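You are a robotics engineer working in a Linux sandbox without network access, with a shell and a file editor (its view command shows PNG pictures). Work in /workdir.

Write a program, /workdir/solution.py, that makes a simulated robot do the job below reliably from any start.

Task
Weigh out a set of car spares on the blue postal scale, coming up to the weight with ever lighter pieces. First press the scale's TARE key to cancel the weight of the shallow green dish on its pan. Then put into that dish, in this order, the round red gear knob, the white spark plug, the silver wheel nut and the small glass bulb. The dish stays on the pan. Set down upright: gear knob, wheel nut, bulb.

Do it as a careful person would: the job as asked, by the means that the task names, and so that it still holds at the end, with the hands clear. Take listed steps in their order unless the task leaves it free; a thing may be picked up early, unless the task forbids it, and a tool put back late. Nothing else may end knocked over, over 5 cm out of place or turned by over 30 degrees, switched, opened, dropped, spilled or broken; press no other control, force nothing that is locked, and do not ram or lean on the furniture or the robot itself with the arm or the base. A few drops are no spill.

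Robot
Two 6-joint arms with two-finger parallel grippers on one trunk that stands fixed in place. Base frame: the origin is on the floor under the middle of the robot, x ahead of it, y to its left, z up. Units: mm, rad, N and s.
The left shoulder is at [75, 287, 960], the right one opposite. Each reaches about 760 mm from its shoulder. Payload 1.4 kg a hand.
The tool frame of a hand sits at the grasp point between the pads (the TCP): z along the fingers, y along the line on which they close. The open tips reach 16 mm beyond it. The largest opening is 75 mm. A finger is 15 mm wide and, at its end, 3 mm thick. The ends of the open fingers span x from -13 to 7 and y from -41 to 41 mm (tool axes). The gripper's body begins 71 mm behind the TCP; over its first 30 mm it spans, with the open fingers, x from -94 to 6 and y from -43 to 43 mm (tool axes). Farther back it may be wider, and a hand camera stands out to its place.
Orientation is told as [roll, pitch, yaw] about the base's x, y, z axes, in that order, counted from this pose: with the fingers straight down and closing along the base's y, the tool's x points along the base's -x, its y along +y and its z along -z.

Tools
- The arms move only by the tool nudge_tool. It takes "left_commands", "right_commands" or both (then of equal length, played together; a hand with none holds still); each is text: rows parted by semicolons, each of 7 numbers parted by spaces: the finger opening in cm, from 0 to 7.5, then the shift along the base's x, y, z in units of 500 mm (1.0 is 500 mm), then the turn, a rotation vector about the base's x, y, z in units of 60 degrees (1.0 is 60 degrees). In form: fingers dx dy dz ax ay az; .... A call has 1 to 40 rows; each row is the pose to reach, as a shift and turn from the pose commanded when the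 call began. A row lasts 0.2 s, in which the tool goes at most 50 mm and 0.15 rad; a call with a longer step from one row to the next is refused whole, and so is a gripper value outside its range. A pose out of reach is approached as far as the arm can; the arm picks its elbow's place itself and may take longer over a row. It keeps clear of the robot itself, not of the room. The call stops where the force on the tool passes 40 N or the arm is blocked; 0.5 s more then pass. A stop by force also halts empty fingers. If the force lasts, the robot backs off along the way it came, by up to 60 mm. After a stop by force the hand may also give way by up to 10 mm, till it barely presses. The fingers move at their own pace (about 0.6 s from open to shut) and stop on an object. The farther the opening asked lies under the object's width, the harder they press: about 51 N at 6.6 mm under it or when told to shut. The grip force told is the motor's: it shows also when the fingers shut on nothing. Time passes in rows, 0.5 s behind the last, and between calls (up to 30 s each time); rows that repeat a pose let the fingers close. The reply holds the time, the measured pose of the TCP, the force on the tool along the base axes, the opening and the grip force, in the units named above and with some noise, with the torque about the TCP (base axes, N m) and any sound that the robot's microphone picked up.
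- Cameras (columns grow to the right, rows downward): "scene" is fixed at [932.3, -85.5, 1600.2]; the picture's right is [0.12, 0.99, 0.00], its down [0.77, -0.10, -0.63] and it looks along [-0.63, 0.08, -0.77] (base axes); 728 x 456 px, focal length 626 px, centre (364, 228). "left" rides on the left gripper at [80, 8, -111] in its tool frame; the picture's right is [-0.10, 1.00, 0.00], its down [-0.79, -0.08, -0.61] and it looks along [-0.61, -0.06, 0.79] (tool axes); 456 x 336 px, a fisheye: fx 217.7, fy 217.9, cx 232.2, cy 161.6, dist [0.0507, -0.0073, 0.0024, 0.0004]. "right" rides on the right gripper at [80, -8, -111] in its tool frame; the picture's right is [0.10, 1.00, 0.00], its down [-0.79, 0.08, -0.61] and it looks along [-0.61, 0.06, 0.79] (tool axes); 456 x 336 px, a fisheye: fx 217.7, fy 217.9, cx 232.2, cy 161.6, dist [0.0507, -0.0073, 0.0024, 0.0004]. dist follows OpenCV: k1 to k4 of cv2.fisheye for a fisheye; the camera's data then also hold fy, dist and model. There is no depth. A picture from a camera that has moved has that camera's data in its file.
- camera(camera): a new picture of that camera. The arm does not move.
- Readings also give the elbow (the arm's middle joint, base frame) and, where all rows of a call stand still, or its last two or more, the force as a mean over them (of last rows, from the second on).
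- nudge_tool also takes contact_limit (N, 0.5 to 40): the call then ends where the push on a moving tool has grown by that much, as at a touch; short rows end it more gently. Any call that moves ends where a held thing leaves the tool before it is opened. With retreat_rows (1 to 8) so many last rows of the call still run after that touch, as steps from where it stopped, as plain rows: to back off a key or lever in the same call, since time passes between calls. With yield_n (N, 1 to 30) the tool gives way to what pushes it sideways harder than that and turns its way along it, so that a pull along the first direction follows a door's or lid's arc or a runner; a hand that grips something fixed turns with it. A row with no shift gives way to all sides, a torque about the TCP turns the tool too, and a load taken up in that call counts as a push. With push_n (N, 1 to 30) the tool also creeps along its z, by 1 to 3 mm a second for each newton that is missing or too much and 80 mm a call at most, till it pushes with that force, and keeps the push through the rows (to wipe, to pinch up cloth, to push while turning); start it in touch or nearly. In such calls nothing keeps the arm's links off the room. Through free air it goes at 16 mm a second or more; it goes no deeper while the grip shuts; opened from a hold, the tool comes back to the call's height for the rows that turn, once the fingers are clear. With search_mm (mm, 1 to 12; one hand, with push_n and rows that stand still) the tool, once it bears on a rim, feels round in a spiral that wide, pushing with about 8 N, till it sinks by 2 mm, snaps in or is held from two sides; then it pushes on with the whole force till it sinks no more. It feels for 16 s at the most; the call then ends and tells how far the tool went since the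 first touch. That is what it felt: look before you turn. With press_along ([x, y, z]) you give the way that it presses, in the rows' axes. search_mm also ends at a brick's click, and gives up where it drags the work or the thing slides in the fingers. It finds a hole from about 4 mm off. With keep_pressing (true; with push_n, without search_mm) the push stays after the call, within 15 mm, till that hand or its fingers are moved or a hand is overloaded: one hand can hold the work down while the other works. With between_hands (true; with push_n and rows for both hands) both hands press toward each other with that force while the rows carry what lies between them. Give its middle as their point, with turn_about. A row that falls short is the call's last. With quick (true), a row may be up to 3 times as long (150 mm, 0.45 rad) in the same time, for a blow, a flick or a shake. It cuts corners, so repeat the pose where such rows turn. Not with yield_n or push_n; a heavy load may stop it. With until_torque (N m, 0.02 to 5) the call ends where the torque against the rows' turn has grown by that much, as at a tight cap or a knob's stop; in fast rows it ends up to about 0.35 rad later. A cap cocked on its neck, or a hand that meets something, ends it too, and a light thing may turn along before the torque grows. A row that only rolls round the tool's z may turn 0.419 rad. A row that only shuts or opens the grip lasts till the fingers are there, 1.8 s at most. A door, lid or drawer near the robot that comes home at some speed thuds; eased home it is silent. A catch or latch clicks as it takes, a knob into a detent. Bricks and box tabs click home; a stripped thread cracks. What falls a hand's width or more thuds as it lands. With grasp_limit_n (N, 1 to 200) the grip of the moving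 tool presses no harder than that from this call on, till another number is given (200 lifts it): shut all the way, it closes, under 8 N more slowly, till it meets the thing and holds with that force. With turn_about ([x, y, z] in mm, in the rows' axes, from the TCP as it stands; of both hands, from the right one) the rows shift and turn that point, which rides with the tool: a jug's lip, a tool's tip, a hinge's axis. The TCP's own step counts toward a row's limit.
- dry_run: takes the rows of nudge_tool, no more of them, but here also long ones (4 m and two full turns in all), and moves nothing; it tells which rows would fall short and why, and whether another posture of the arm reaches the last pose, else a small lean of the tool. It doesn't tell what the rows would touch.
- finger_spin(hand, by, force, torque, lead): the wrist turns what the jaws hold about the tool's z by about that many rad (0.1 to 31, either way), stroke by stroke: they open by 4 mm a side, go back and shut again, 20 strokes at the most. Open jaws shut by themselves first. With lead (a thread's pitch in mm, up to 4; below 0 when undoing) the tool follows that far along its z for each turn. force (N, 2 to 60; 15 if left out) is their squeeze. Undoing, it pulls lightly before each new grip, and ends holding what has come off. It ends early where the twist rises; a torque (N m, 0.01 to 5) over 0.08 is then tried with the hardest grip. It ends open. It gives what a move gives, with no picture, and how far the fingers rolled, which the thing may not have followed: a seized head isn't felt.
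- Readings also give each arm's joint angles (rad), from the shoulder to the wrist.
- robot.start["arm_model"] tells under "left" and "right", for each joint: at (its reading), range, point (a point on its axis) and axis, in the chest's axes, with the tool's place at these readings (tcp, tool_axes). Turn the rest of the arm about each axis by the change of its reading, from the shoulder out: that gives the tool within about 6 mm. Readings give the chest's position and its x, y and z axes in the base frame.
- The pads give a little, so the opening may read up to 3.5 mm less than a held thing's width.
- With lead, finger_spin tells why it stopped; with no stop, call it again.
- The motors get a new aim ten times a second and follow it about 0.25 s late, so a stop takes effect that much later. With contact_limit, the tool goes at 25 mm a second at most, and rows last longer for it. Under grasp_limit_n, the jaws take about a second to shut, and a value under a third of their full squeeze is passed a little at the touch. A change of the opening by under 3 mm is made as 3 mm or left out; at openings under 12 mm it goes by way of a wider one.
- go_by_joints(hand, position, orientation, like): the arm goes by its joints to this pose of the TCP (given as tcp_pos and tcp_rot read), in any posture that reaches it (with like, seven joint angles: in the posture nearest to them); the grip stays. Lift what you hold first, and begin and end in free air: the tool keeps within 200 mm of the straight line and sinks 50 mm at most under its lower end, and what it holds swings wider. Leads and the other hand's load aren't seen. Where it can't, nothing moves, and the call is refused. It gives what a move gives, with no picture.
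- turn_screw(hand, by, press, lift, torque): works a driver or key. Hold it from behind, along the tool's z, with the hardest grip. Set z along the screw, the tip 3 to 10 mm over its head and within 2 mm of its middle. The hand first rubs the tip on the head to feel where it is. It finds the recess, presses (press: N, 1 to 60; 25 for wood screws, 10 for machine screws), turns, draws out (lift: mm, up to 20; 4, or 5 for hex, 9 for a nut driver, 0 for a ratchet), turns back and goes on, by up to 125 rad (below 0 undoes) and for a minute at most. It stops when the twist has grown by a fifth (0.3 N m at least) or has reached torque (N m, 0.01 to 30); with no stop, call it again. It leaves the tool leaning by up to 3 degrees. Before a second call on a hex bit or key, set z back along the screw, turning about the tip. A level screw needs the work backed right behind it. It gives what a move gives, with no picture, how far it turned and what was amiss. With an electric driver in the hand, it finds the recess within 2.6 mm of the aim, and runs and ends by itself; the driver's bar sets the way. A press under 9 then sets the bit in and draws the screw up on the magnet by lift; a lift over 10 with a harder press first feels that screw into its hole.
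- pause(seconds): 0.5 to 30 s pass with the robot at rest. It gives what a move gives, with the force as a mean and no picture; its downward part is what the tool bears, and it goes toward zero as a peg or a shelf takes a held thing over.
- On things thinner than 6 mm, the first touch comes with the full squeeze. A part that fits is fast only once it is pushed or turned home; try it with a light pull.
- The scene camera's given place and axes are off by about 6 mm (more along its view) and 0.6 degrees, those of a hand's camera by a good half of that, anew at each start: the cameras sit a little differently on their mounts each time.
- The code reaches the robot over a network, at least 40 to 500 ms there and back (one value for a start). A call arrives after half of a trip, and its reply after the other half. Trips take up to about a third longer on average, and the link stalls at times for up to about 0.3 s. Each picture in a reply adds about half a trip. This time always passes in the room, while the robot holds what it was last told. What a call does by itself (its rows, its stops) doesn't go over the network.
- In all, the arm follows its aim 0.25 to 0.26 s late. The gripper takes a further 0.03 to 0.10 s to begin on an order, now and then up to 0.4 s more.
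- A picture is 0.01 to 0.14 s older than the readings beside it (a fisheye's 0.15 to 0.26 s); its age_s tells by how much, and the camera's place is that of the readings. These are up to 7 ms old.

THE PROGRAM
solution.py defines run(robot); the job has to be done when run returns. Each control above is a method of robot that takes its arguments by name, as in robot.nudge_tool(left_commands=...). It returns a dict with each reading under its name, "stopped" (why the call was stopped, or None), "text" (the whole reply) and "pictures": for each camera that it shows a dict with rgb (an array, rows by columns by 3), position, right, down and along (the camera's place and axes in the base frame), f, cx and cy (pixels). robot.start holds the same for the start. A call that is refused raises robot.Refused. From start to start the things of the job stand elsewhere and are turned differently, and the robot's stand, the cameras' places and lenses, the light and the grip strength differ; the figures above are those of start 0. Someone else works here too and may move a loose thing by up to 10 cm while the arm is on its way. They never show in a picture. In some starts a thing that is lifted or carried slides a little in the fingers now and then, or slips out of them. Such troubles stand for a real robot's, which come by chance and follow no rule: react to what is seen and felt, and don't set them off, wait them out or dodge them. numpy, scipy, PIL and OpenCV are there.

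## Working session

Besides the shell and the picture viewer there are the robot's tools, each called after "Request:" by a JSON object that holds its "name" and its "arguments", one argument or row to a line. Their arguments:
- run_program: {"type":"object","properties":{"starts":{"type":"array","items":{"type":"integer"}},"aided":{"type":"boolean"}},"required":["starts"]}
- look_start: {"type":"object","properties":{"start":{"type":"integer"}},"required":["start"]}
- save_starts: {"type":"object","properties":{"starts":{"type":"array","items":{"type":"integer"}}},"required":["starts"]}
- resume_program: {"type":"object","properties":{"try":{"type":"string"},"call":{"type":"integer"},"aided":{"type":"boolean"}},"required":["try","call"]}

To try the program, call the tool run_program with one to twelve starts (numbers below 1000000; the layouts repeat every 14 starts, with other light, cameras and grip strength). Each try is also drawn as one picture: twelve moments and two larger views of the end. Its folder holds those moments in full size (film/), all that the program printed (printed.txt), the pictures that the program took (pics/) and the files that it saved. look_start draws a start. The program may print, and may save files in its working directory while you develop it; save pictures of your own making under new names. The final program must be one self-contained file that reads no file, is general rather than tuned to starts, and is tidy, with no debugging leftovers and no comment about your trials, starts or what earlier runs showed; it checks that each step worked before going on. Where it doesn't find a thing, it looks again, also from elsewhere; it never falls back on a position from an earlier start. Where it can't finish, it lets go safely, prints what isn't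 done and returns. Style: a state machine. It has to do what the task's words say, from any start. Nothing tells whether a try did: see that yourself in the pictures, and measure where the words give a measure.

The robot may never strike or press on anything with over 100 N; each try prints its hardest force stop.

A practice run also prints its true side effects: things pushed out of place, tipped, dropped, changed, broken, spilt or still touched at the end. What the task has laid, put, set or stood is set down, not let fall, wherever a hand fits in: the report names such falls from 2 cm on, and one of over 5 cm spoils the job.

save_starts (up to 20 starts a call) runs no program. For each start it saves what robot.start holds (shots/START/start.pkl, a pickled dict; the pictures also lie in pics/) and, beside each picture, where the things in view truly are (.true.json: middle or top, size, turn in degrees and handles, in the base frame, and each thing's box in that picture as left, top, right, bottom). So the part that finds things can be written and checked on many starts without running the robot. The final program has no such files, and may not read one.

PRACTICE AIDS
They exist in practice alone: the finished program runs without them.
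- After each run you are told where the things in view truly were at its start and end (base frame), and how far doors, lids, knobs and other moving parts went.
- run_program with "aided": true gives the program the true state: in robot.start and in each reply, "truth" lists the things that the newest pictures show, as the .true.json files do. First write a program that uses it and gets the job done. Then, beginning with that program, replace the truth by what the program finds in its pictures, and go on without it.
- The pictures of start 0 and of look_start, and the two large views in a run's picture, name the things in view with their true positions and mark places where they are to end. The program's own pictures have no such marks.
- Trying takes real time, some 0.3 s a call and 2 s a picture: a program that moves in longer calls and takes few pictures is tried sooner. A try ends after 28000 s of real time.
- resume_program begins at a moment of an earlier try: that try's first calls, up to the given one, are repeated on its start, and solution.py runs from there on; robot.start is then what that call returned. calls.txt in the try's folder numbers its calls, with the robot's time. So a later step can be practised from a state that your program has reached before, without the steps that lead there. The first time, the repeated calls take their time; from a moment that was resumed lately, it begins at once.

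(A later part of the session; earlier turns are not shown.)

```bash
cd /workdir && cat src/a_shapes.py src/b_world.py
```

```text
"""Tare the postal scale, then set knob, plug, nut and bulb into the dish on its pan.

Units are mm, rad and N. A thing's own z is its axis; lying things have it level.
"""
from collections import Counter
from copy import copy
from dataclasses import dataclass, replace
from functools import partial
from itertools import product

import cv2
import numpy as np
from scipy.spatial.transform import Rotation

DEG = np.pi / 180
UP = np.array([0.0, 0.0, 1.0])
TOOL_DOWN = np.diag([-1.0, 1.0, -1.0])
TABLE = 780.0


# ---------------------------------------------------------------- geometry

def turn(vector):
    return Rotation.from_rotvec(vector).as_matrix()


def turn_vector(matrix):
    return Rotation.from_matrix(matrix).as_rotvec()


def turn_about(axis, angle):
    return turn(np.multiply.outer(angle, axis))


def attitude(yaw, tilt=0.0):
    """Axes of a thing whose own z is tilted from the vertical toward yaw."""
    return turn_about(UP, yaw) @ turn_about([0.0, 1.0, 0.0], tilt)


def tool_axes(heading, lean, roll=0.0):
    """Axes of a hand whose fingers lean from straight down toward heading, and to its left."""
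    return attitude(heading) @ turn_about([1.0, 0.0, 0.0], roll) @ attitude(0.0, -lean) @ TOOL_DOWN


def norm(v):
    return np.linalg.norm(v, axis=-1)


def unit(v):
    return v / (norm(v)[..., None] + 1e-12)


def bearing(v):
    return np.arctan2(v[..., 1], v[..., 0])


def tilt_of(axes):
    return np.arccos(np.clip(axes[..., 2], -1, 1))


def wrap(angle):
    return (angle + np.pi) % (2 * np.pi) - np.pi


def ramp(value, zero, one):
    return np.clip((value - zero) / (one - zero), 0, 1)


def grid(*axes):
    """All combinations of the values, as one flat array for each axis."""
    return [a.ravel() for a in np.meshgrid(*axes, indexing="ij")]


def lathe(profile, sides=20):
    angles = np.arange(sides) * 2 * np.pi / sides
    return np.array([[r * np.cos(a), r * np.sin(a), z] for z, r in profile for a in angles])


def slab(x, y, half_x, half_y, heights, corner=0.5):
    points = []
    for quarter, (sx, sy) in enumerate(((1, 1), (-1, 1), (-1, -1), (1, -1))):
        for a in np.linspace(quarter, quarter + 1, 4) * np.pi / 2:
            points += [[x + sx * (half_x - corner) + corner * np.cos(a),
                        y + sy * (half_y - corner) + corner * np.sin(a), z] for z in heights]
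    return np.array(points)


def around(z, radius, degrees):
    return np.array([radius * np.cos(degrees * DEG), radius * np.sin(degrees * DEG), z])


def ring(z, radius, sides, slope=0.0):
    """The edges round a body at one height: their ends, and the normals of both faces."""
    step = 360 // sides
    return [(around(z, radius, a), around(z, radius, a + step), around(0, 1, a + step / 2),
             around(slope, 1, a + step / 2)) for a in range(0, 360, step)]


def ribs(low, high, sides):
    """Likewise the edges along a body, between two (z, radius) pairs."""
    step, slope = 360 // sides, (low[1] - high[1]) / (high[0] - low[0])
    return [(around(*low, a), around(*high, a), around(slope, 1, a - step / 2),
             around(slope, 1, a + step / 2)) for a in range(0, 360, step)]


def dashes(edges):
    """The edges, cut into short lengths."""
    cut = []
    for start, end, *normals in edges:
        marks = np.linspace(start, end, round(norm(end - start) / 1.5) + 1)
        cut += [(a, b, *normals) for a, b in zip(marks, marks[1:])]
    return np.reshape(cut, (-1, 4, 3)).transpose(1, 0, 2)


@dataclass(eq=False)
class Pose:
    p: np.ndarray
    R: np.ndarray

    def place(self, points):
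        return np.asarray(points, float) @ self.R.T + self.p

    def local(self, points):
        return (np.asarray(points, float) - self.p) @ self.R

    def times(self, other):
        return Pose(self.place(other.p), self.R @ other.R)

    def inverse(self):
        return Pose(-self.p @ self.R, self.R.T)

    def shifted(self, shift):
        return Pose(self.p + shift, self.R)


# ---------------------------------------------------------------- the things

@dataclass(eq=False)
class Kind:
    """A spare part, measured from the point at which it is gripped."""
    name: str
    pieces: list      # (colour, convex point set) for fitting its outline
    creases: list     # the edges that show within the outline
    probes: list      # (z, radius, colour) of the cross-sections that tell it from others
    ends: tuple       # z of its two ends
    balls: list       # (z, radius) of spheres that fill its shape
    hull: tuple       # half sizes of a box between its ends, and the margin by which it stands out
    rests: list       # (tilt, height) of the ways it rests; the first is the right way up
    width: float      # between the pads
    force: float      # of the grip
    berth: float = 0  # the added room that it is given, if it topples easily

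    @property
    def points(self):
        return np.vstack([points for _, points in self.pieces])

    def spheres(self, pose):
        """Rows of x, y, z and radius: its balls, and its hull's corners if these are sharp."""
        (z, radius), (half, margin) = np.transpose(self.balls), self.hull
        corners = self.box(pose)[0].place(np.transpose(grid(*np.outer(half, (-1, 1)))))
        return np.vstack([np.c_[pose.place(np.outer(z, UP)), radius]]
                         + [np.c_[corners, np.zeros(8)]] * (margin == 0))

    def box(self, pose):
        """The room that it takes up where it rests."""
        half, margin = self.hull
        return pose.shifted(np.mean(self.ends) * pose.R[:, 2]), half, margin + self.berth

    def rest(self, pose):
        """The way of resting that this pose is nearest to."""
        return min(self.rests, key=lambda rest: abs(rest[0] - tilt_of(pose.R[:, 2])))

    def yaw(self, pose):
        return bearing(pose.R[:, 2 if self.rest(pose)[0] else 0])

    def right_way_up(self, pose):
        return self.rest(pose) is self.rests[0]


KNOB = Kind(
    "gear knob",
    [("red", lathe([(-30, 10.4), (-12, 10.8)])),
     ("red", lathe([(-17, 11.8), (-8, 20), (-4, 21.4), (0, 21.9), (4, 21.5), (8, 20.1),
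                    (12, 17), (15, 11.6), (17, 5.5), (18.2, 0.5)], 28))],
    [], [], (-30, 18), [(-22, 12), (-1, 22)], ((0, 0, 5), 22),
    [(0, 30), (68 * DEG, 21.5), (103 * DEG, 21.5), (145 * DEG, 19.5)], 43, 20, 8)
PLUG = Kind(
    "spark plug",
    [("pale", lathe([(-52.5, 2.7), (-42.5, 2.7)])), ("pale", lathe([(-42.5, 4.5), (-7.5, 6)])),
     ("pale", lathe([(-7.5, 9), (7.5, 9)], 6)), ("pale", lathe([(7.5, 6.5), (29.5, 6.5)]))],
    ribs((-7.5, 9), (7.5, 9), 6) + ring(-7.5, 9, 6) + ring(7.5, 9, 6) + ring(29.5, 6.5, 12)
    + ring(-42.5, 4.5, 12),
    [(-37, 4.7, "white"), (-25, 5.2, "white"), (-13, 5.8, "white"), (0, 9, "metal"),
     (14, 6.5, "metal"), (24, 6.5, "metal")],
    (-52.5, 29.5), [(z, 11) for z in range(-45, 23, 13)], ((9, 7.8, 41), 0),
    [(90 * DEG, 9)], 15.6, 20)
NUT = Kind(
    "wheel nut",
    [("metal", lathe([(-9, 11.5), (5.4, 11.5)], 6)), ("metal", lathe([(5.4, 11.5), (7, 10.3)], 6)),
     ("metal", lathe([(7, 9), (17, 5.4)]))],
    ribs((-9, 11.5), (5.4, 11.5), 6) + ring(-9, 11.5, 6, -99) + ring(5.4, 11.5, 6, 0.6)
    + ring(7, 10.3, 6, 0.5) + ribs((8.5, 8.5), (16, 5.8), 12) + ring(17, 5.4, 12, 99),
    [(8, 11.5, "metal"), (14, 9, "metal")],
    (-9, 17), [(0, 12), (9, 9)], ((3, 3, 6), 8.5), [(0, 9), (90 * DEG, 10)], 20, 15)
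BULB = Kind(
    "bulb",
    [("brass", lathe([(-28, 7.3), (-11, 7.3)])),
     ("pale", lathe([(-11, 5), (-9, 7), (-7, 8.3), (-4, 9.6), (-1, 10.2), (3, 10.2), (7, 9.5),
                     (11, 7.9), (14, 5.8), (16.5, 3.2), (18, 0.5)]))],
    ring(-28, 7.3, 12) + ring(-11, 7.3, 12),
    [(-24, 7.3, "brass"), (-16, 7.3, "brass"), (-2, 10, "pale"), (9, 9, "pale")],
    (-28, 18), [(z, 12.5) for z in (-19, -5, 9)], ((10.5, 9, 23), 0),
    [(90 * DEG, 10.5)], 20, 8)
SPARES = [KNOB, PLUG, NUT, BULB]

# The scale, from the middle of the dish's floor, with x pointing away from its keys.
DECK, PAN, DISH_FLOOR = TABLE + 24, TABLE + 36, TABLE + 40
DISH = ("green", slab(0, 0, 84.8, 59.9, (-4, 8), 4.3))
DISPLAY = ("dark", slab(-115.6, 25.4, 13.1, 43.1, (DECK - DISH_FLOOR,)))
SCALE = [DISH[1], slab(0, 0, 86, 101, (-8, PAN - DISH_FLOOR)),
         slab(-28, 0, 113, 86, (TABLE - DISH_FLOOR, DECK - DISH_FLOOR))]
TARE_KEY = np.array([-114.5, -55.0, -9.0])
ZERO_TEXT = 47      # "0 g" is shorter than this on the display, and the dish's weight is longer


# ---------------------------------------------------------------- what is where

class Desk:
    """What is known of the scale and the spares, and how pictures add to it."""

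    def __init__(self):
        self.dish = None
        self.bare = None        # places where the table is free
        self.things = {}        # the pose of each spare that has been found, unless it is held
        self.upset = set()      # the spares that may have fallen, or fallen over
        self.hints = {}         # where to look first for each spare that is missing
        self.misses = []        # (spare, place) where a closer look did not find it
        self.turns = Counter()  # how often each has been seen turned otherwise than before
        self.overview = None    # the scene camera's last view
        self.taken = {}         # for each spare that was gripped: its pose, and that view, before

    def level_at(self, points):
        """The height of what a thing at each of these places rests on."""
        x, y, _ = np.moveaxis(self.dish.local(points), -1, 0)
        return np.select([(abs(x) < 82) & (abs(y) < 57), (abs(x) < 86) & (abs(y) < 101),
                          (abs(x + 28) < 113) & (abs(y) < 86)], [DISH_FLOOR, PAN, DECK], TABLE)

    def at_rest(self, kind, seen):
        """A spare's pose, with the height and the tilt at which it rests there."""
        tilt, height = kind.rest(seen)
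        place = np.r_[seen.p[:2], self.level_at(seen.p) + height]
        return Pose(place, attitude(kind.yaw(seen), tilt))

    def in_place(self, kind, pose):
        ends = pose.place(np.outer(kind.ends, UP))
        return kind.right_way_up(pose) and (self.level_at(ends) == DISH_FLOOR).all()

    def guesses(self, view, kind, level, near, reach):
        """Where the colours suggest a spare on a level."""
        def allowed(points):
            x, y, _ = np.moveaxis(self.dish.local(points), -1, 0)
            return ((self.level_at(points) == level) & (abs(y) < 560)
                    & (x > -210) & (x < (400 if kind in self.upset else 190))
                    & (near is None or norm((points - near)[..., :2]) < reach))

        if level == TABLE and kind is not KNOB:
            scale = np.any([view.cover(self.dish.place(part)) for part in SCALE], 0)
            view = view.only(np.float32(~scale))
        return search(view, kind, level, allowed)

    def find(self, view, kind, near=None, reach=None):
        """Seek a spare, all over a view or within reach of a place.

        Returns the pose that the view shows and the one at which it must rest, or None.
        """
        known, upset = self.things.get(kind), kind in self.upset
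        guesses = [known] if known and view.visible(known.p) else []
        for level in (TABLE, DISH_FLOOR, PAN, DECK)[:4 if upset else 1 + (kind in self.taken)]:
            guesses += self.guesses(view, kind, level, near, reach)
        best = None
        highest = 0.46 if upset and not known else 0.43 if view.fisheye and not upset else 0.39
        for guess in guesses:
            if known and min(known.R[2, 2], guess.R[2, 2]) > 0.8:
                guess = Pose(guess.p, known.R)
            for seen, score in fit_resting(view, kind, guess, upset):
                height = self.level_at(guess.p) + kind.rest(seen)[1]
                pose = self.at_rest(kind, Pose(view.on_level(view.project(seen.p), height), seen.R))
                score += self.credit(kind, Pose(guess.p, pose.R))
                if score > highest:
                    best, highest = (seen, pose), score
        print("fit", round(highest, 2) if best else None)
        return best

    def credit(self, kind, pose):
        """How much all that was seen before speaks for a spare being at this pose."""
        known, credit = self.things.get(kind), -0.05 * (self.level_at(pose.p) in (PAN, DECK))
        if not known:
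            return credit - 0.03 * sum(other is kind and norm(place - pose.p) < 25
                                       for other, place in self.misses)
        # Where views disagree on how it is turned, the one that is the surest wins in the end.
        turned = 0.04 * (1 + self.turns[kind]) * (pose.R[:, 2] @ known.R[:, 2] < 0.9)
        return credit + 0.08 - max(turned, 0.12 * ramp(norm(pose.p - known.p), 15, 45))

    def lose(self, kind):
        """Take note that a spare is not where it was thought to be."""
        self.hints[kind], self.turns[kind] = self.things.pop(kind).p, 0
        self.misses.append((kind, self.hints[kind]))

    def take(self, kind):
        """Take note that a spare has been gripped; returns where it was."""
        self.taken[kind], self.turns[kind] = (self.things[kind], self.overview), 0
        return self.things.pop(kind)

    def narrowed(self, view, kind):
        """For a spare that got lost: the view of its old place and of what has changed since."""
        if kind in self.things or kind not in self.taken:
            return view
        pose, earlier = self.taken[kind]
        mask = view.changes(earlier)
        mask[view.cover(self.dish.place(DISPLAY[1]), 6)] = 0
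        old_place = view.cover(pose.place(kind.points), 6)
        mask = np.where(old_place, np.maximum(view.maps["metal"], mask / 2), mask)
        view = view.only(mask)
        view.maps["metal"] = mask
        return view

    def survey(self, view):
        """Bring what is known up to date by a view of the whole desk."""
        dish = locate_dish(view)
        if dish and (self.dish is None or norm(dish.p - self.dish.p) > 12):
            self.dish = dish
        if self.dish is None:
            return
        x, y = grid(np.arange(-170, 71, 40), np.arange(-360, 361, 60))
        spots = self.dish.place(np.c_[x, y, np.full(len(x), TABLE - DISH_FLOOR)])
        all_round = spots[:, None] + lathe([(0, 25), (0, 50)], 12)
        self.bare = spots[np.all((view.look_up("ground", all_round, 0) > 0.5)
                                 & (self.level_at(all_round) == TABLE), 1)]
        self.overview = view
        for kind in (KNOB, PLUG, BULB, NUT):
            sighting, known = self.find(self.narrowed(view, kind), kind), self.things.get(kind)
            if sighting:
                seen, pose = sighting
                view.hide(kind, seen, 2)
                # What a hand's camera has seen from close by is the more exact.
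                if (not known or norm(pose.p - known.p) > 15 + kind.berth
                        or kind.right_way_up(known) and not kind.right_way_up(pose)):
                    self.things[kind] = pose
```

```bash
cd /workdir && cat src/c_arm.py; cat dev/plans.sh; cat dev/t_plan.py; cat build.sh
```

```text
# ---------------------------------------------------------------- the arms

OPEN = 75.0
FINGERTIP = np.array([4.5, 0, 15.5])
JOINTS = [0, 1, 3, 4, 5, 6]
JOINT_PLAY = np.array([4, 14, 9, 6, 5, 6]) / 1000   # by which friction makes a joint trail
# Sections of a finger: tool z, tool x of its back edge, thickness. Its front edge is at x = 7.
FINGER = np.array([(16, -2, 3), (12, -9, 3), (6, -12, 4.5), (-3, -18, 6), (-16, -28, 10),
                   (-30, -39, 16), (-45, -52, 22), (-60, -70, 25)])
# Spheres (x, y, z, radius) round the gripper's body, the wrist, and the camera on its stalk.
HAND_BODY = np.array([(x, y, -85, 24) for x in (-14, -76) for y in (-45, 0, 45)]
                     + [(-44, 0, -135, 42), (-44, 0, -190, 55), (20, 0, -125, 16),
                        (55, 0, -125, 16), (92, 0, -117, 26)], float)


def finger_points(opening, side):
    return np.array([(x, side * (opening / 2 + out), z) for z, back, thick in FINGER
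                     for x in (back, 7) for out in (0, thick)])


def hand_spheres(opening):
    """Spheres round the hand, and along the line on which its fingertips close."""
    fingers = [(x, side * (opening + thick) / 2, z, thick / 2) for z, back, thick in FINGER
               for x in (back + thick / 3, 7 - thick / 3) for side in (-1, 1)]
    between = [(2, y, 14.5, 1.5) for y in np.linspace(-opening, opening, 7) * 3 / 8]
    return np.vstack([fingers, between, HAND_BODY])


class Hindered(Exception):
    """A step did not go as planned."""


class Arm:
    """One arm: its kinematics, its moves and its camera.

    Poses given to it and told by it are true ones. It learns from pictures of things at
    known places by how much its readings are off.
    """

    def __init__(self, robot, side):
        self.robot, self.side = robot, side
        start, model = robot.start, robot.start["arm_model"][side]
        chest = Pose(np.array(start["chest position"]), np.array(start["chest axes"]).T)
        self.home = np.array(model["at"])[JOINTS]
        self.low, self.high = np.array(model["range"])[JOINTS].T
        self.pivots = chest.place(np.array(model["point"])[JOINTS])
        self.axes = unit(np.array(model["axis"])[JOINTS] @ chest.R.T)
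        self.home_tool = chest.times(Pose(np.array(model["tcp"]), np.array(model["tool_axes"]).T))
        self.take(start)
        self.opening = OPEN
        self.lead = np.zeros(6)       # by how much the joints' aims are ahead of the joints
        self.surplus = np.zeros(6)    # and by how much more, after moves that hardly got on
        self.offset, self.twist = np.zeros(3), np.eye(3)
        self.doubt = np.diag(np.square([12, 12, 10, 4 * DEG, 4 * DEG, 4 * DEG, 1, 1, 1]))
        self.landmark, self.last_fix = None, self.read
        self.mount = self.read.inverse().times(View(start["pictures"][side]).pose)
        self.tip_rays = {-1: [], 1: []}

    def take(self, reply):
        side = self.side
        self.q = np.array(reply[side + "_joint angles"])[JOINTS]
        self.width, self.squeeze = reply[side + "_gripper_width"], reply[side + "_gripper_force"]
        self.support = reply[side + "_force"][2]
        self.read = Pose(np.array(reply[side + "_tcp_pos"]), Rotation.from_euler(
            "xyz", reply[side + "_tcp_rot"]).as_matrix() @ TOOL_DOWN)

    @property
    def pose(self):
        return Pose(self.read.p + self.offset, self.read.R @ self.twist)

    def outward(self, points):
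        """The bearing of points from the shoulder."""
        return bearing(points - self.pivots[0])

    def swing_direction(self, point):
        """The way that a point goes when the shoulder alone raises it."""
        return unit(np.cross(point - self.pivots[1], attitude(self.outward(point))[:, 1]))

    # -- kinematics, for many joint vectors at once

    def forward(self, q):
        """True tool positions and axes, and the Jacobians."""
        R, shift = np.tile(np.eye(3), (len(q), 1, 1)), np.zeros((len(q), 3))
        pivots, axes = [], []
        for pivot, axis, angle in zip(self.pivots, self.axes, (q - self.home).T):
            pivots.append(R @ pivot + shift)
            axes.append(R @ axis)
            R = R @ turn_about(axis, angle)
            shift = pivots[-1] - R @ pivot
        p = R @ self.home_tool.p + shift
        columns = np.concatenate([np.cross(axes, p - np.array(pivots)), axes], -1)
        return p + self.offset, R @ (self.home_tool.R @ self.twist), columns.transpose(1, 2, 0)

    def inverse(self, p, R, wanted=True):
        """Joint vectors for these poses, and the room (rad) that each leaves to the limits."""
        q = np.tile(self.home, (len(p), 1))
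        swing = self.outward(p - 100 * R[:, :, 2] - 44 * R[:, :, 0])
        heading = bearing(R[:, :, 1]) - np.pi / 2
        q[:, 0], q[:, 1:5], q[:, 5] = -swing, (0.9, 1.3, 0.4, np.pi / 2), wrap(heading - swing)
        weights = np.array([1, 1, 1, 200, 200, 200.0])
        wrist = p - 150 * R[:, :, 2] - 44 * R[:, :, 0]
        miss = np.full(len(p), 100.0)
        busy = np.flatnonzero(wanted & (norm(wrist - self.pivots[1]) < 620))
        for _ in range(16):
            if not len(busy):
                break
            at, axes, J = self.forward(q[busy])
            error = np.c_[p[busy] - at, turn_vector(R[busy] @ axes.transpose(0, 2, 1))] * weights
            miss[busy] = norm(error)
            Jt = J.transpose(0, 2, 1) * weights
            step = np.linalg.solve(Jt @ Jt.transpose(0, 2, 1) + 25 * np.eye(6),
                                   Jt @ error[..., None])[..., 0]
            step /= np.maximum(1, np.abs(step).max(1, keepdims=True) / 0.5)
            q[busy] = np.clip(q[busy] + step, self.low + [0, 0, 0.28, 0, 0, 0], self.high)
            busy = busy[(miss[busy] > 0.05) & (np.abs(step).max(1) > 1e-4)]
        room = np.minimum(q - self.low - [0, 0, 0.28, 0, 0, 0], self.high - q).min(1)
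        return q, np.where(miss < 0.5, room, -miss / 100)

    def reaches(self, pose):
        return self.inverse(pose.p[None], pose.R[None])[1][0] > 0.07

    def joints_for(self, pose):
        q, room = self.inverse(pose.p[None], pose.R[None])
        if room[0] < -0.04:
            raise Hindered(f"a pose is out of the {self.side} arm's reach")
        return q[0]

    # -- moves

    def nudge(self, rows, **options):
        text = ";".join(" ".join(f"{value:.6f}" for value in [self.opening / 10, *row])
                        for row in rows)
        reply = self.robot.nudge_tool(**{self.side + "_commands": text}, **options)
        self.take(reply)
        if reply["stopped"] or "out of reach" in reply["text"]:
            self.lead, self.surplus = np.zeros((2, 6))
            raise Hindered(reply["stopped"] or f"the {self.side} arm fell short")

    def follow(self, waypoints, pace):
        """Go through these joint vectors at so many mm a row, leading each joint by its play."""
        aims, at, lead, start = [self.q + self.lead], self.q, self.lead, self.read.p[2]
        for q in waypoints:
            lead = np.where(np.abs(q - at) > 0.001, np.sign(q - at) * JOINT_PLAY, lead)
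            p, R, _ = self.forward(np.linspace(aims[-1], q + lead, 9))
            turns = norm(turn_vector(R[1:] @ R[:-1].transpose(0, 2, 1)))
            count = int(8 * max(norm(np.diff(p, axis=0)).max() / pace, turns.max() / 0.13)) + 1
            aims += list(np.linspace(aims[-1], q + lead, count + 1)[1:])
            at = q
        p, R, _ = self.forward(np.array(aims + aims[-1:]))
        for first in range(0, len(p) - 1, 40):
            part = slice(first + 1, first + 41)
            self.nudge(np.c_[(p[part] - p[first]) / 500,
                             turn_vector(R[part] @ R[first].T) / (60 * DEG)])
        self.lead = np.clip(aims[-1] - self.q, -JOINT_PLAY, JOINT_PLAY)
        self.surplus += aims[-1] - self.q - self.lead
        self.surplus *= abs(self.read.p[2] - start) < 4
        if self.support > 6.5 and self.pose.p[2] > p[-1, 2] + 5:
            raise Hindered(f"the {self.side} hand came down on something")

    def move(self, pose, pace=35.0, tolerance=12.0):
        """Move, and move again as long as the hand has not got there."""
        for _ in range(4):
            self.follow([self.joints_for(pose)], pace)
            if norm(self.pose.p - pose.p) < tolerance:
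                return

    def swung(self, q, height):
        """These joint angles, with the shoulder turned so that the hand rises by this much."""
        slope = self.forward(q.reshape(-1, 6))[2][:, 2, 1]
        return q + np.eye(6)[1] * height / slope.reshape(*q.shape[:-1], 1)

    def steer(self, lead, rows):
        """Shift the joints' aims, in so many rows, till they lead by this much."""
        aims = np.linspace(self.q + self.lead, self.q + lead, rows + 1)
        p, R, _ = self.forward(aims)
        steps = np.c_[(p - p[0]) / 500, turn_vector(R @ R[0].T) / (60 * DEG)]
        self.nudge(np.vstack([steps[1:], steps[-1]]))
        self.lead = aims[-1] - self.q

    def come_down(self, pose, heights):
        """Pass through the places from which swings down by these heights would end at the pose."""
        self.follow([self.swung(self.joints_for(pose), height) for height in heights], pace=12)

    def line_up(self, pose, height):
        """Come down to this height, and correct till a swing from there would end at the pose.

        Returns False if the hand is held up even there.
        """
        for _ in range(4):
            self.come_down(pose, [height])
            if self.pose.p[2] > pose.p[2] + height + 4 and not (self.dip(11) or self.dip(7)):
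                return False
            landing = self.swung(self.q, pose.p[2] - self.pose.p[2])
            if norm(self.forward(landing[None])[0][0] - pose.p) < 1.5:
                break
        return True

    def dip(self, depth, rows=3):
        """Swing down with the shoulder alone; tells whether the hand went along.

        Thus it can only lag behind because it is held up, and not because a joint turns back
        and sticks.
        """
        height, lead = self.read.p[2], self.lead.copy()
        lead[1] = max(lead[1], JOINT_PLAY[1])
        self.steer(self.swung(self.q, -depth) - self.q + lead, rows)
        return height - self.read.p[2] > 2.5

    def ease_off(self):
        """Stop pressing on what the hand has come to rest on."""
        self.lead, self.surplus = self.lead + self.surplus, np.zeros(6)
        self.steer(np.zeros(6), 2)

    def rise(self, height):
        """Swing the hand up by this much."""
        goal = self.read.p[2] + height
        for _ in range(5):
            if goal - self.read.p[2] > 6:
                self.follow([self.swung(self.q, goal - self.read.p[2])], pace=10)

    def touch_down(self, pose, spare):
        """Come to rest at this pose, or over it, or up to so many mm under it."""
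        if not self.line_up(pose, 12):
            return self.ease_off()
        self.dip(self.pose.p[2] - pose.p[2] - 1, rows=5)
        self.sink(pose.p[2] - spare)

    def sink(self, lowest):
        """Swing down in small steps till the hand is held up."""
        while self.dip(7, 3):
            if self.pose.p[2] < lowest:
                raise Hindered("the hand met nothing to rest on")
        self.ease_off()

    def rests_on(self, level):
        """Take note that the fingertips touch this level."""
        tips = np.vstack([finger_points(self.width, side)[:8] for side in (-1, 1)])
        excess = self.pose.place(tips)[:, 2].min() - level - 1
        if excess > 11:
            raise Hindered("a finger came down on something")
        doubt = self.doubt + np.diag([1, 1, 4] + [DEG ** 2] * 3 + [0] * 3)
        gain = doubt[2] / (doubt[2, 2] + 0.3)
        self.offset = self.offset - gain[:3] * excess
        self.doubt, self.last_fix = doubt - np.outer(gain, doubt[2]), self.read

    def press(self, force):
        self.nudge(np.zeros((5, 6)), push_n=force, press_along=[0, 0, -1])
        self.lead, self.surplus = np.zeros((2, 6))

    def holds(self):
        return self.opening == 0 and self.width > 4 and self.squeeze > 2

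    def check_hold(self):
        if not self.holds():
            raise Hindered("the fingers have lost their hold")

    def set_fingers(self, opening, force=None):
        self.opening = opening
        options = {} if force is None else {"grasp_limit_n": force}
        self.nudge(np.zeros((3, 6)), **options)

    # -- seeing

    def look(self):
        view = View(self.robot.camera(camera=self.side)["pictures"][self.side])
        view.pose = self.mount
        if self.width > OPEN - 2:
            self.calibrate_mount(view)
            view.pose = self.mount
        for side in (-1, 1):
            finger = finger_points(self.width, side)
            for first in range(0, len(finger) - 4, 4):
                view.free[view.cover(finger[first:first + 8])] = 0
        view.free[int(view.project([0, 0, -52])[1]):] = 0
        view.pose = self.pose.times(self.mount)
        return view

    def calibrate_mount(self, view):
        """Shift the camera on its mount so that it sees the open fingertips where they are."""
        tips = {side: np.array([5.2, side * 39.2, 16]) for side in (-1, 1)}
        weight, pull = np.eye(3) * 0.01, self.mount.p * 0.01
        for side, tip in tips.items():
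            pixel = find_fingertip(view, tip)
            if pixel is not None and norm(pixel - view.project(tip)) < 13:
                self.tip_rays[side].append(view.rays(pixel))
            if self.tip_rays[side]:
                ray = unit(np.median(self.tip_rays[side], 0))
                across = np.eye(3) - np.outer(ray, ray)
                weight, pull = weight + across, pull + across @ tip
        self.mount = Pose(np.linalg.solve(weight, pull), self.mount.R)

    def fix(self, view, known, spreads, fit):
        """Correct the hand's pose, and a body's place and yaw, by a picture of the body.

        The spreads tell how well the body's place (mm) and yaw are known beforehand, and
        fit(poses, covariance) gives the correction. Returns the body's pose, or None.
        """
        way = norm(self.read.p - self.last_fix.p) + 120 * norm(
            turn_vector(self.read.R @ self.last_fix.R.T))
        doubt = self.doubt + np.diag(np.square(
            [0.6 + 0.025 * way] * 3 + [(0.1 + 0.004 * way) * DEG] * 3 + [0.1, 0.1, 0.001]))
        if self.landmark is not known:
            doubt[6:], doubt[:, 6:] = 0, 0
            doubt[6:, 6:] = np.diag(np.square([spreads[0], spreads[0], spreads[1]]))
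        hand = self.pose

        def poses(x):
            return (Pose(hand.p + x[:3], hand.R @ turn(x[3:6])).times(self.mount),
                    Pose(known.p + [x[6], x[7], 0], turn_about(UP, x[8]) @ known.R))

        state, doubt = fit(poses, doubt)
        if state is None:
            return None
        self.offset, self.twist = self.offset + state[:3], self.twist @ turn(state[3:6])
        view.pose, self.landmark = poses(state)
        self.doubt, self.last_fix = (doubt + doubt.T) / 2, self.read
        return self.landmark
export OMP_NUM_THREADS=1; python3 dev/t_plan.py 0 1 2 3 4 5 6 >/tmp/o0 2>&1 & python3 dev/t_plan.py 7 8 9 10 11 12 13 >/tmp/o1 2>&1; wait; cat /tmp/o0 /tmp/o1 | sed 's/bare .* key . 1. |//'
exec(open('dev/lib.py').read())
_p=print
def print(*a,**k):
    if len(a)==1: _p(*a,flush=True)
class Rb: pass
def angles(R):
    h=bearing(R[:,1])-np.pi/2; z=attitude(h).T@R[:,2]
    return f"h{wrap(h)/DEG:.0f} l{np.arctan2(z[0],-z[2])/DEG:.0f}"+(f" r{np.arcsin(R[2,1])/DEG:.0f}" if abs(R[2,1])>.02 else '')
def job(n):
    rb=Rb(); rb.start=pickle.load(open(f'shots/{n}/start.pkl','rb')); T=tr(n); J=Job(rb); D=J.desk
    D.dish=true_dish(T); d=D.dish; D.find=lambda *a:None; D.survey(View(rb.start['pictures']['scene'])); D.dish=d; D.things={k:true_pose(k,T) for k in SPARES}
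    return J
def step(J):
    D=J.desk; k,*later=J.undone(); S=J.planner.choose(k,J.planner.grips(k),later)
    if not S: return None
    g=S.grip; th=D.things[k]; D.things[k]=D.at_rest(k,S.hand.times(g.held)); J.placed.add(k)
    gap=box_gap(S.spheres[None],Surroundings(D,k).bodies)[0]
    return f" {g.arm.side[0]} {angles(g.hand(th).R)}>{angles(S.hand.R)} o{g.opening:.0f} c{g.cost:.0f}/{S.cost:.0f} g{min(gap,99):.0f} {D.dish.local(D.things[k].p)[:2].round().astype(int)}|"
if __name__=='__main__':
  for n in map(int,sys.argv[1:]):
    J=job(n)
    t0=time.time(); a,R=J.planner.key_press(); s=f'{n} bare {len(J.desk.bare)} key {a.side[0]} {np.arccos(-R[2,2])/DEG:.0f} |'
    for _ in range(8):
        if not J.undone(): break
        r=step(J); s+=r or 'NO WAY'
        if not r: break
    print(s+' %.0fs'%(time.time()-t0))
#!/bin/bash
cd /workdir; cat src/[a-e]_*.py > solution.py; [ "$1" = final ] || cat dev/hook.py $1 >> solution.py; python3 -m py_compile solution.py && wc -l solution.py
```

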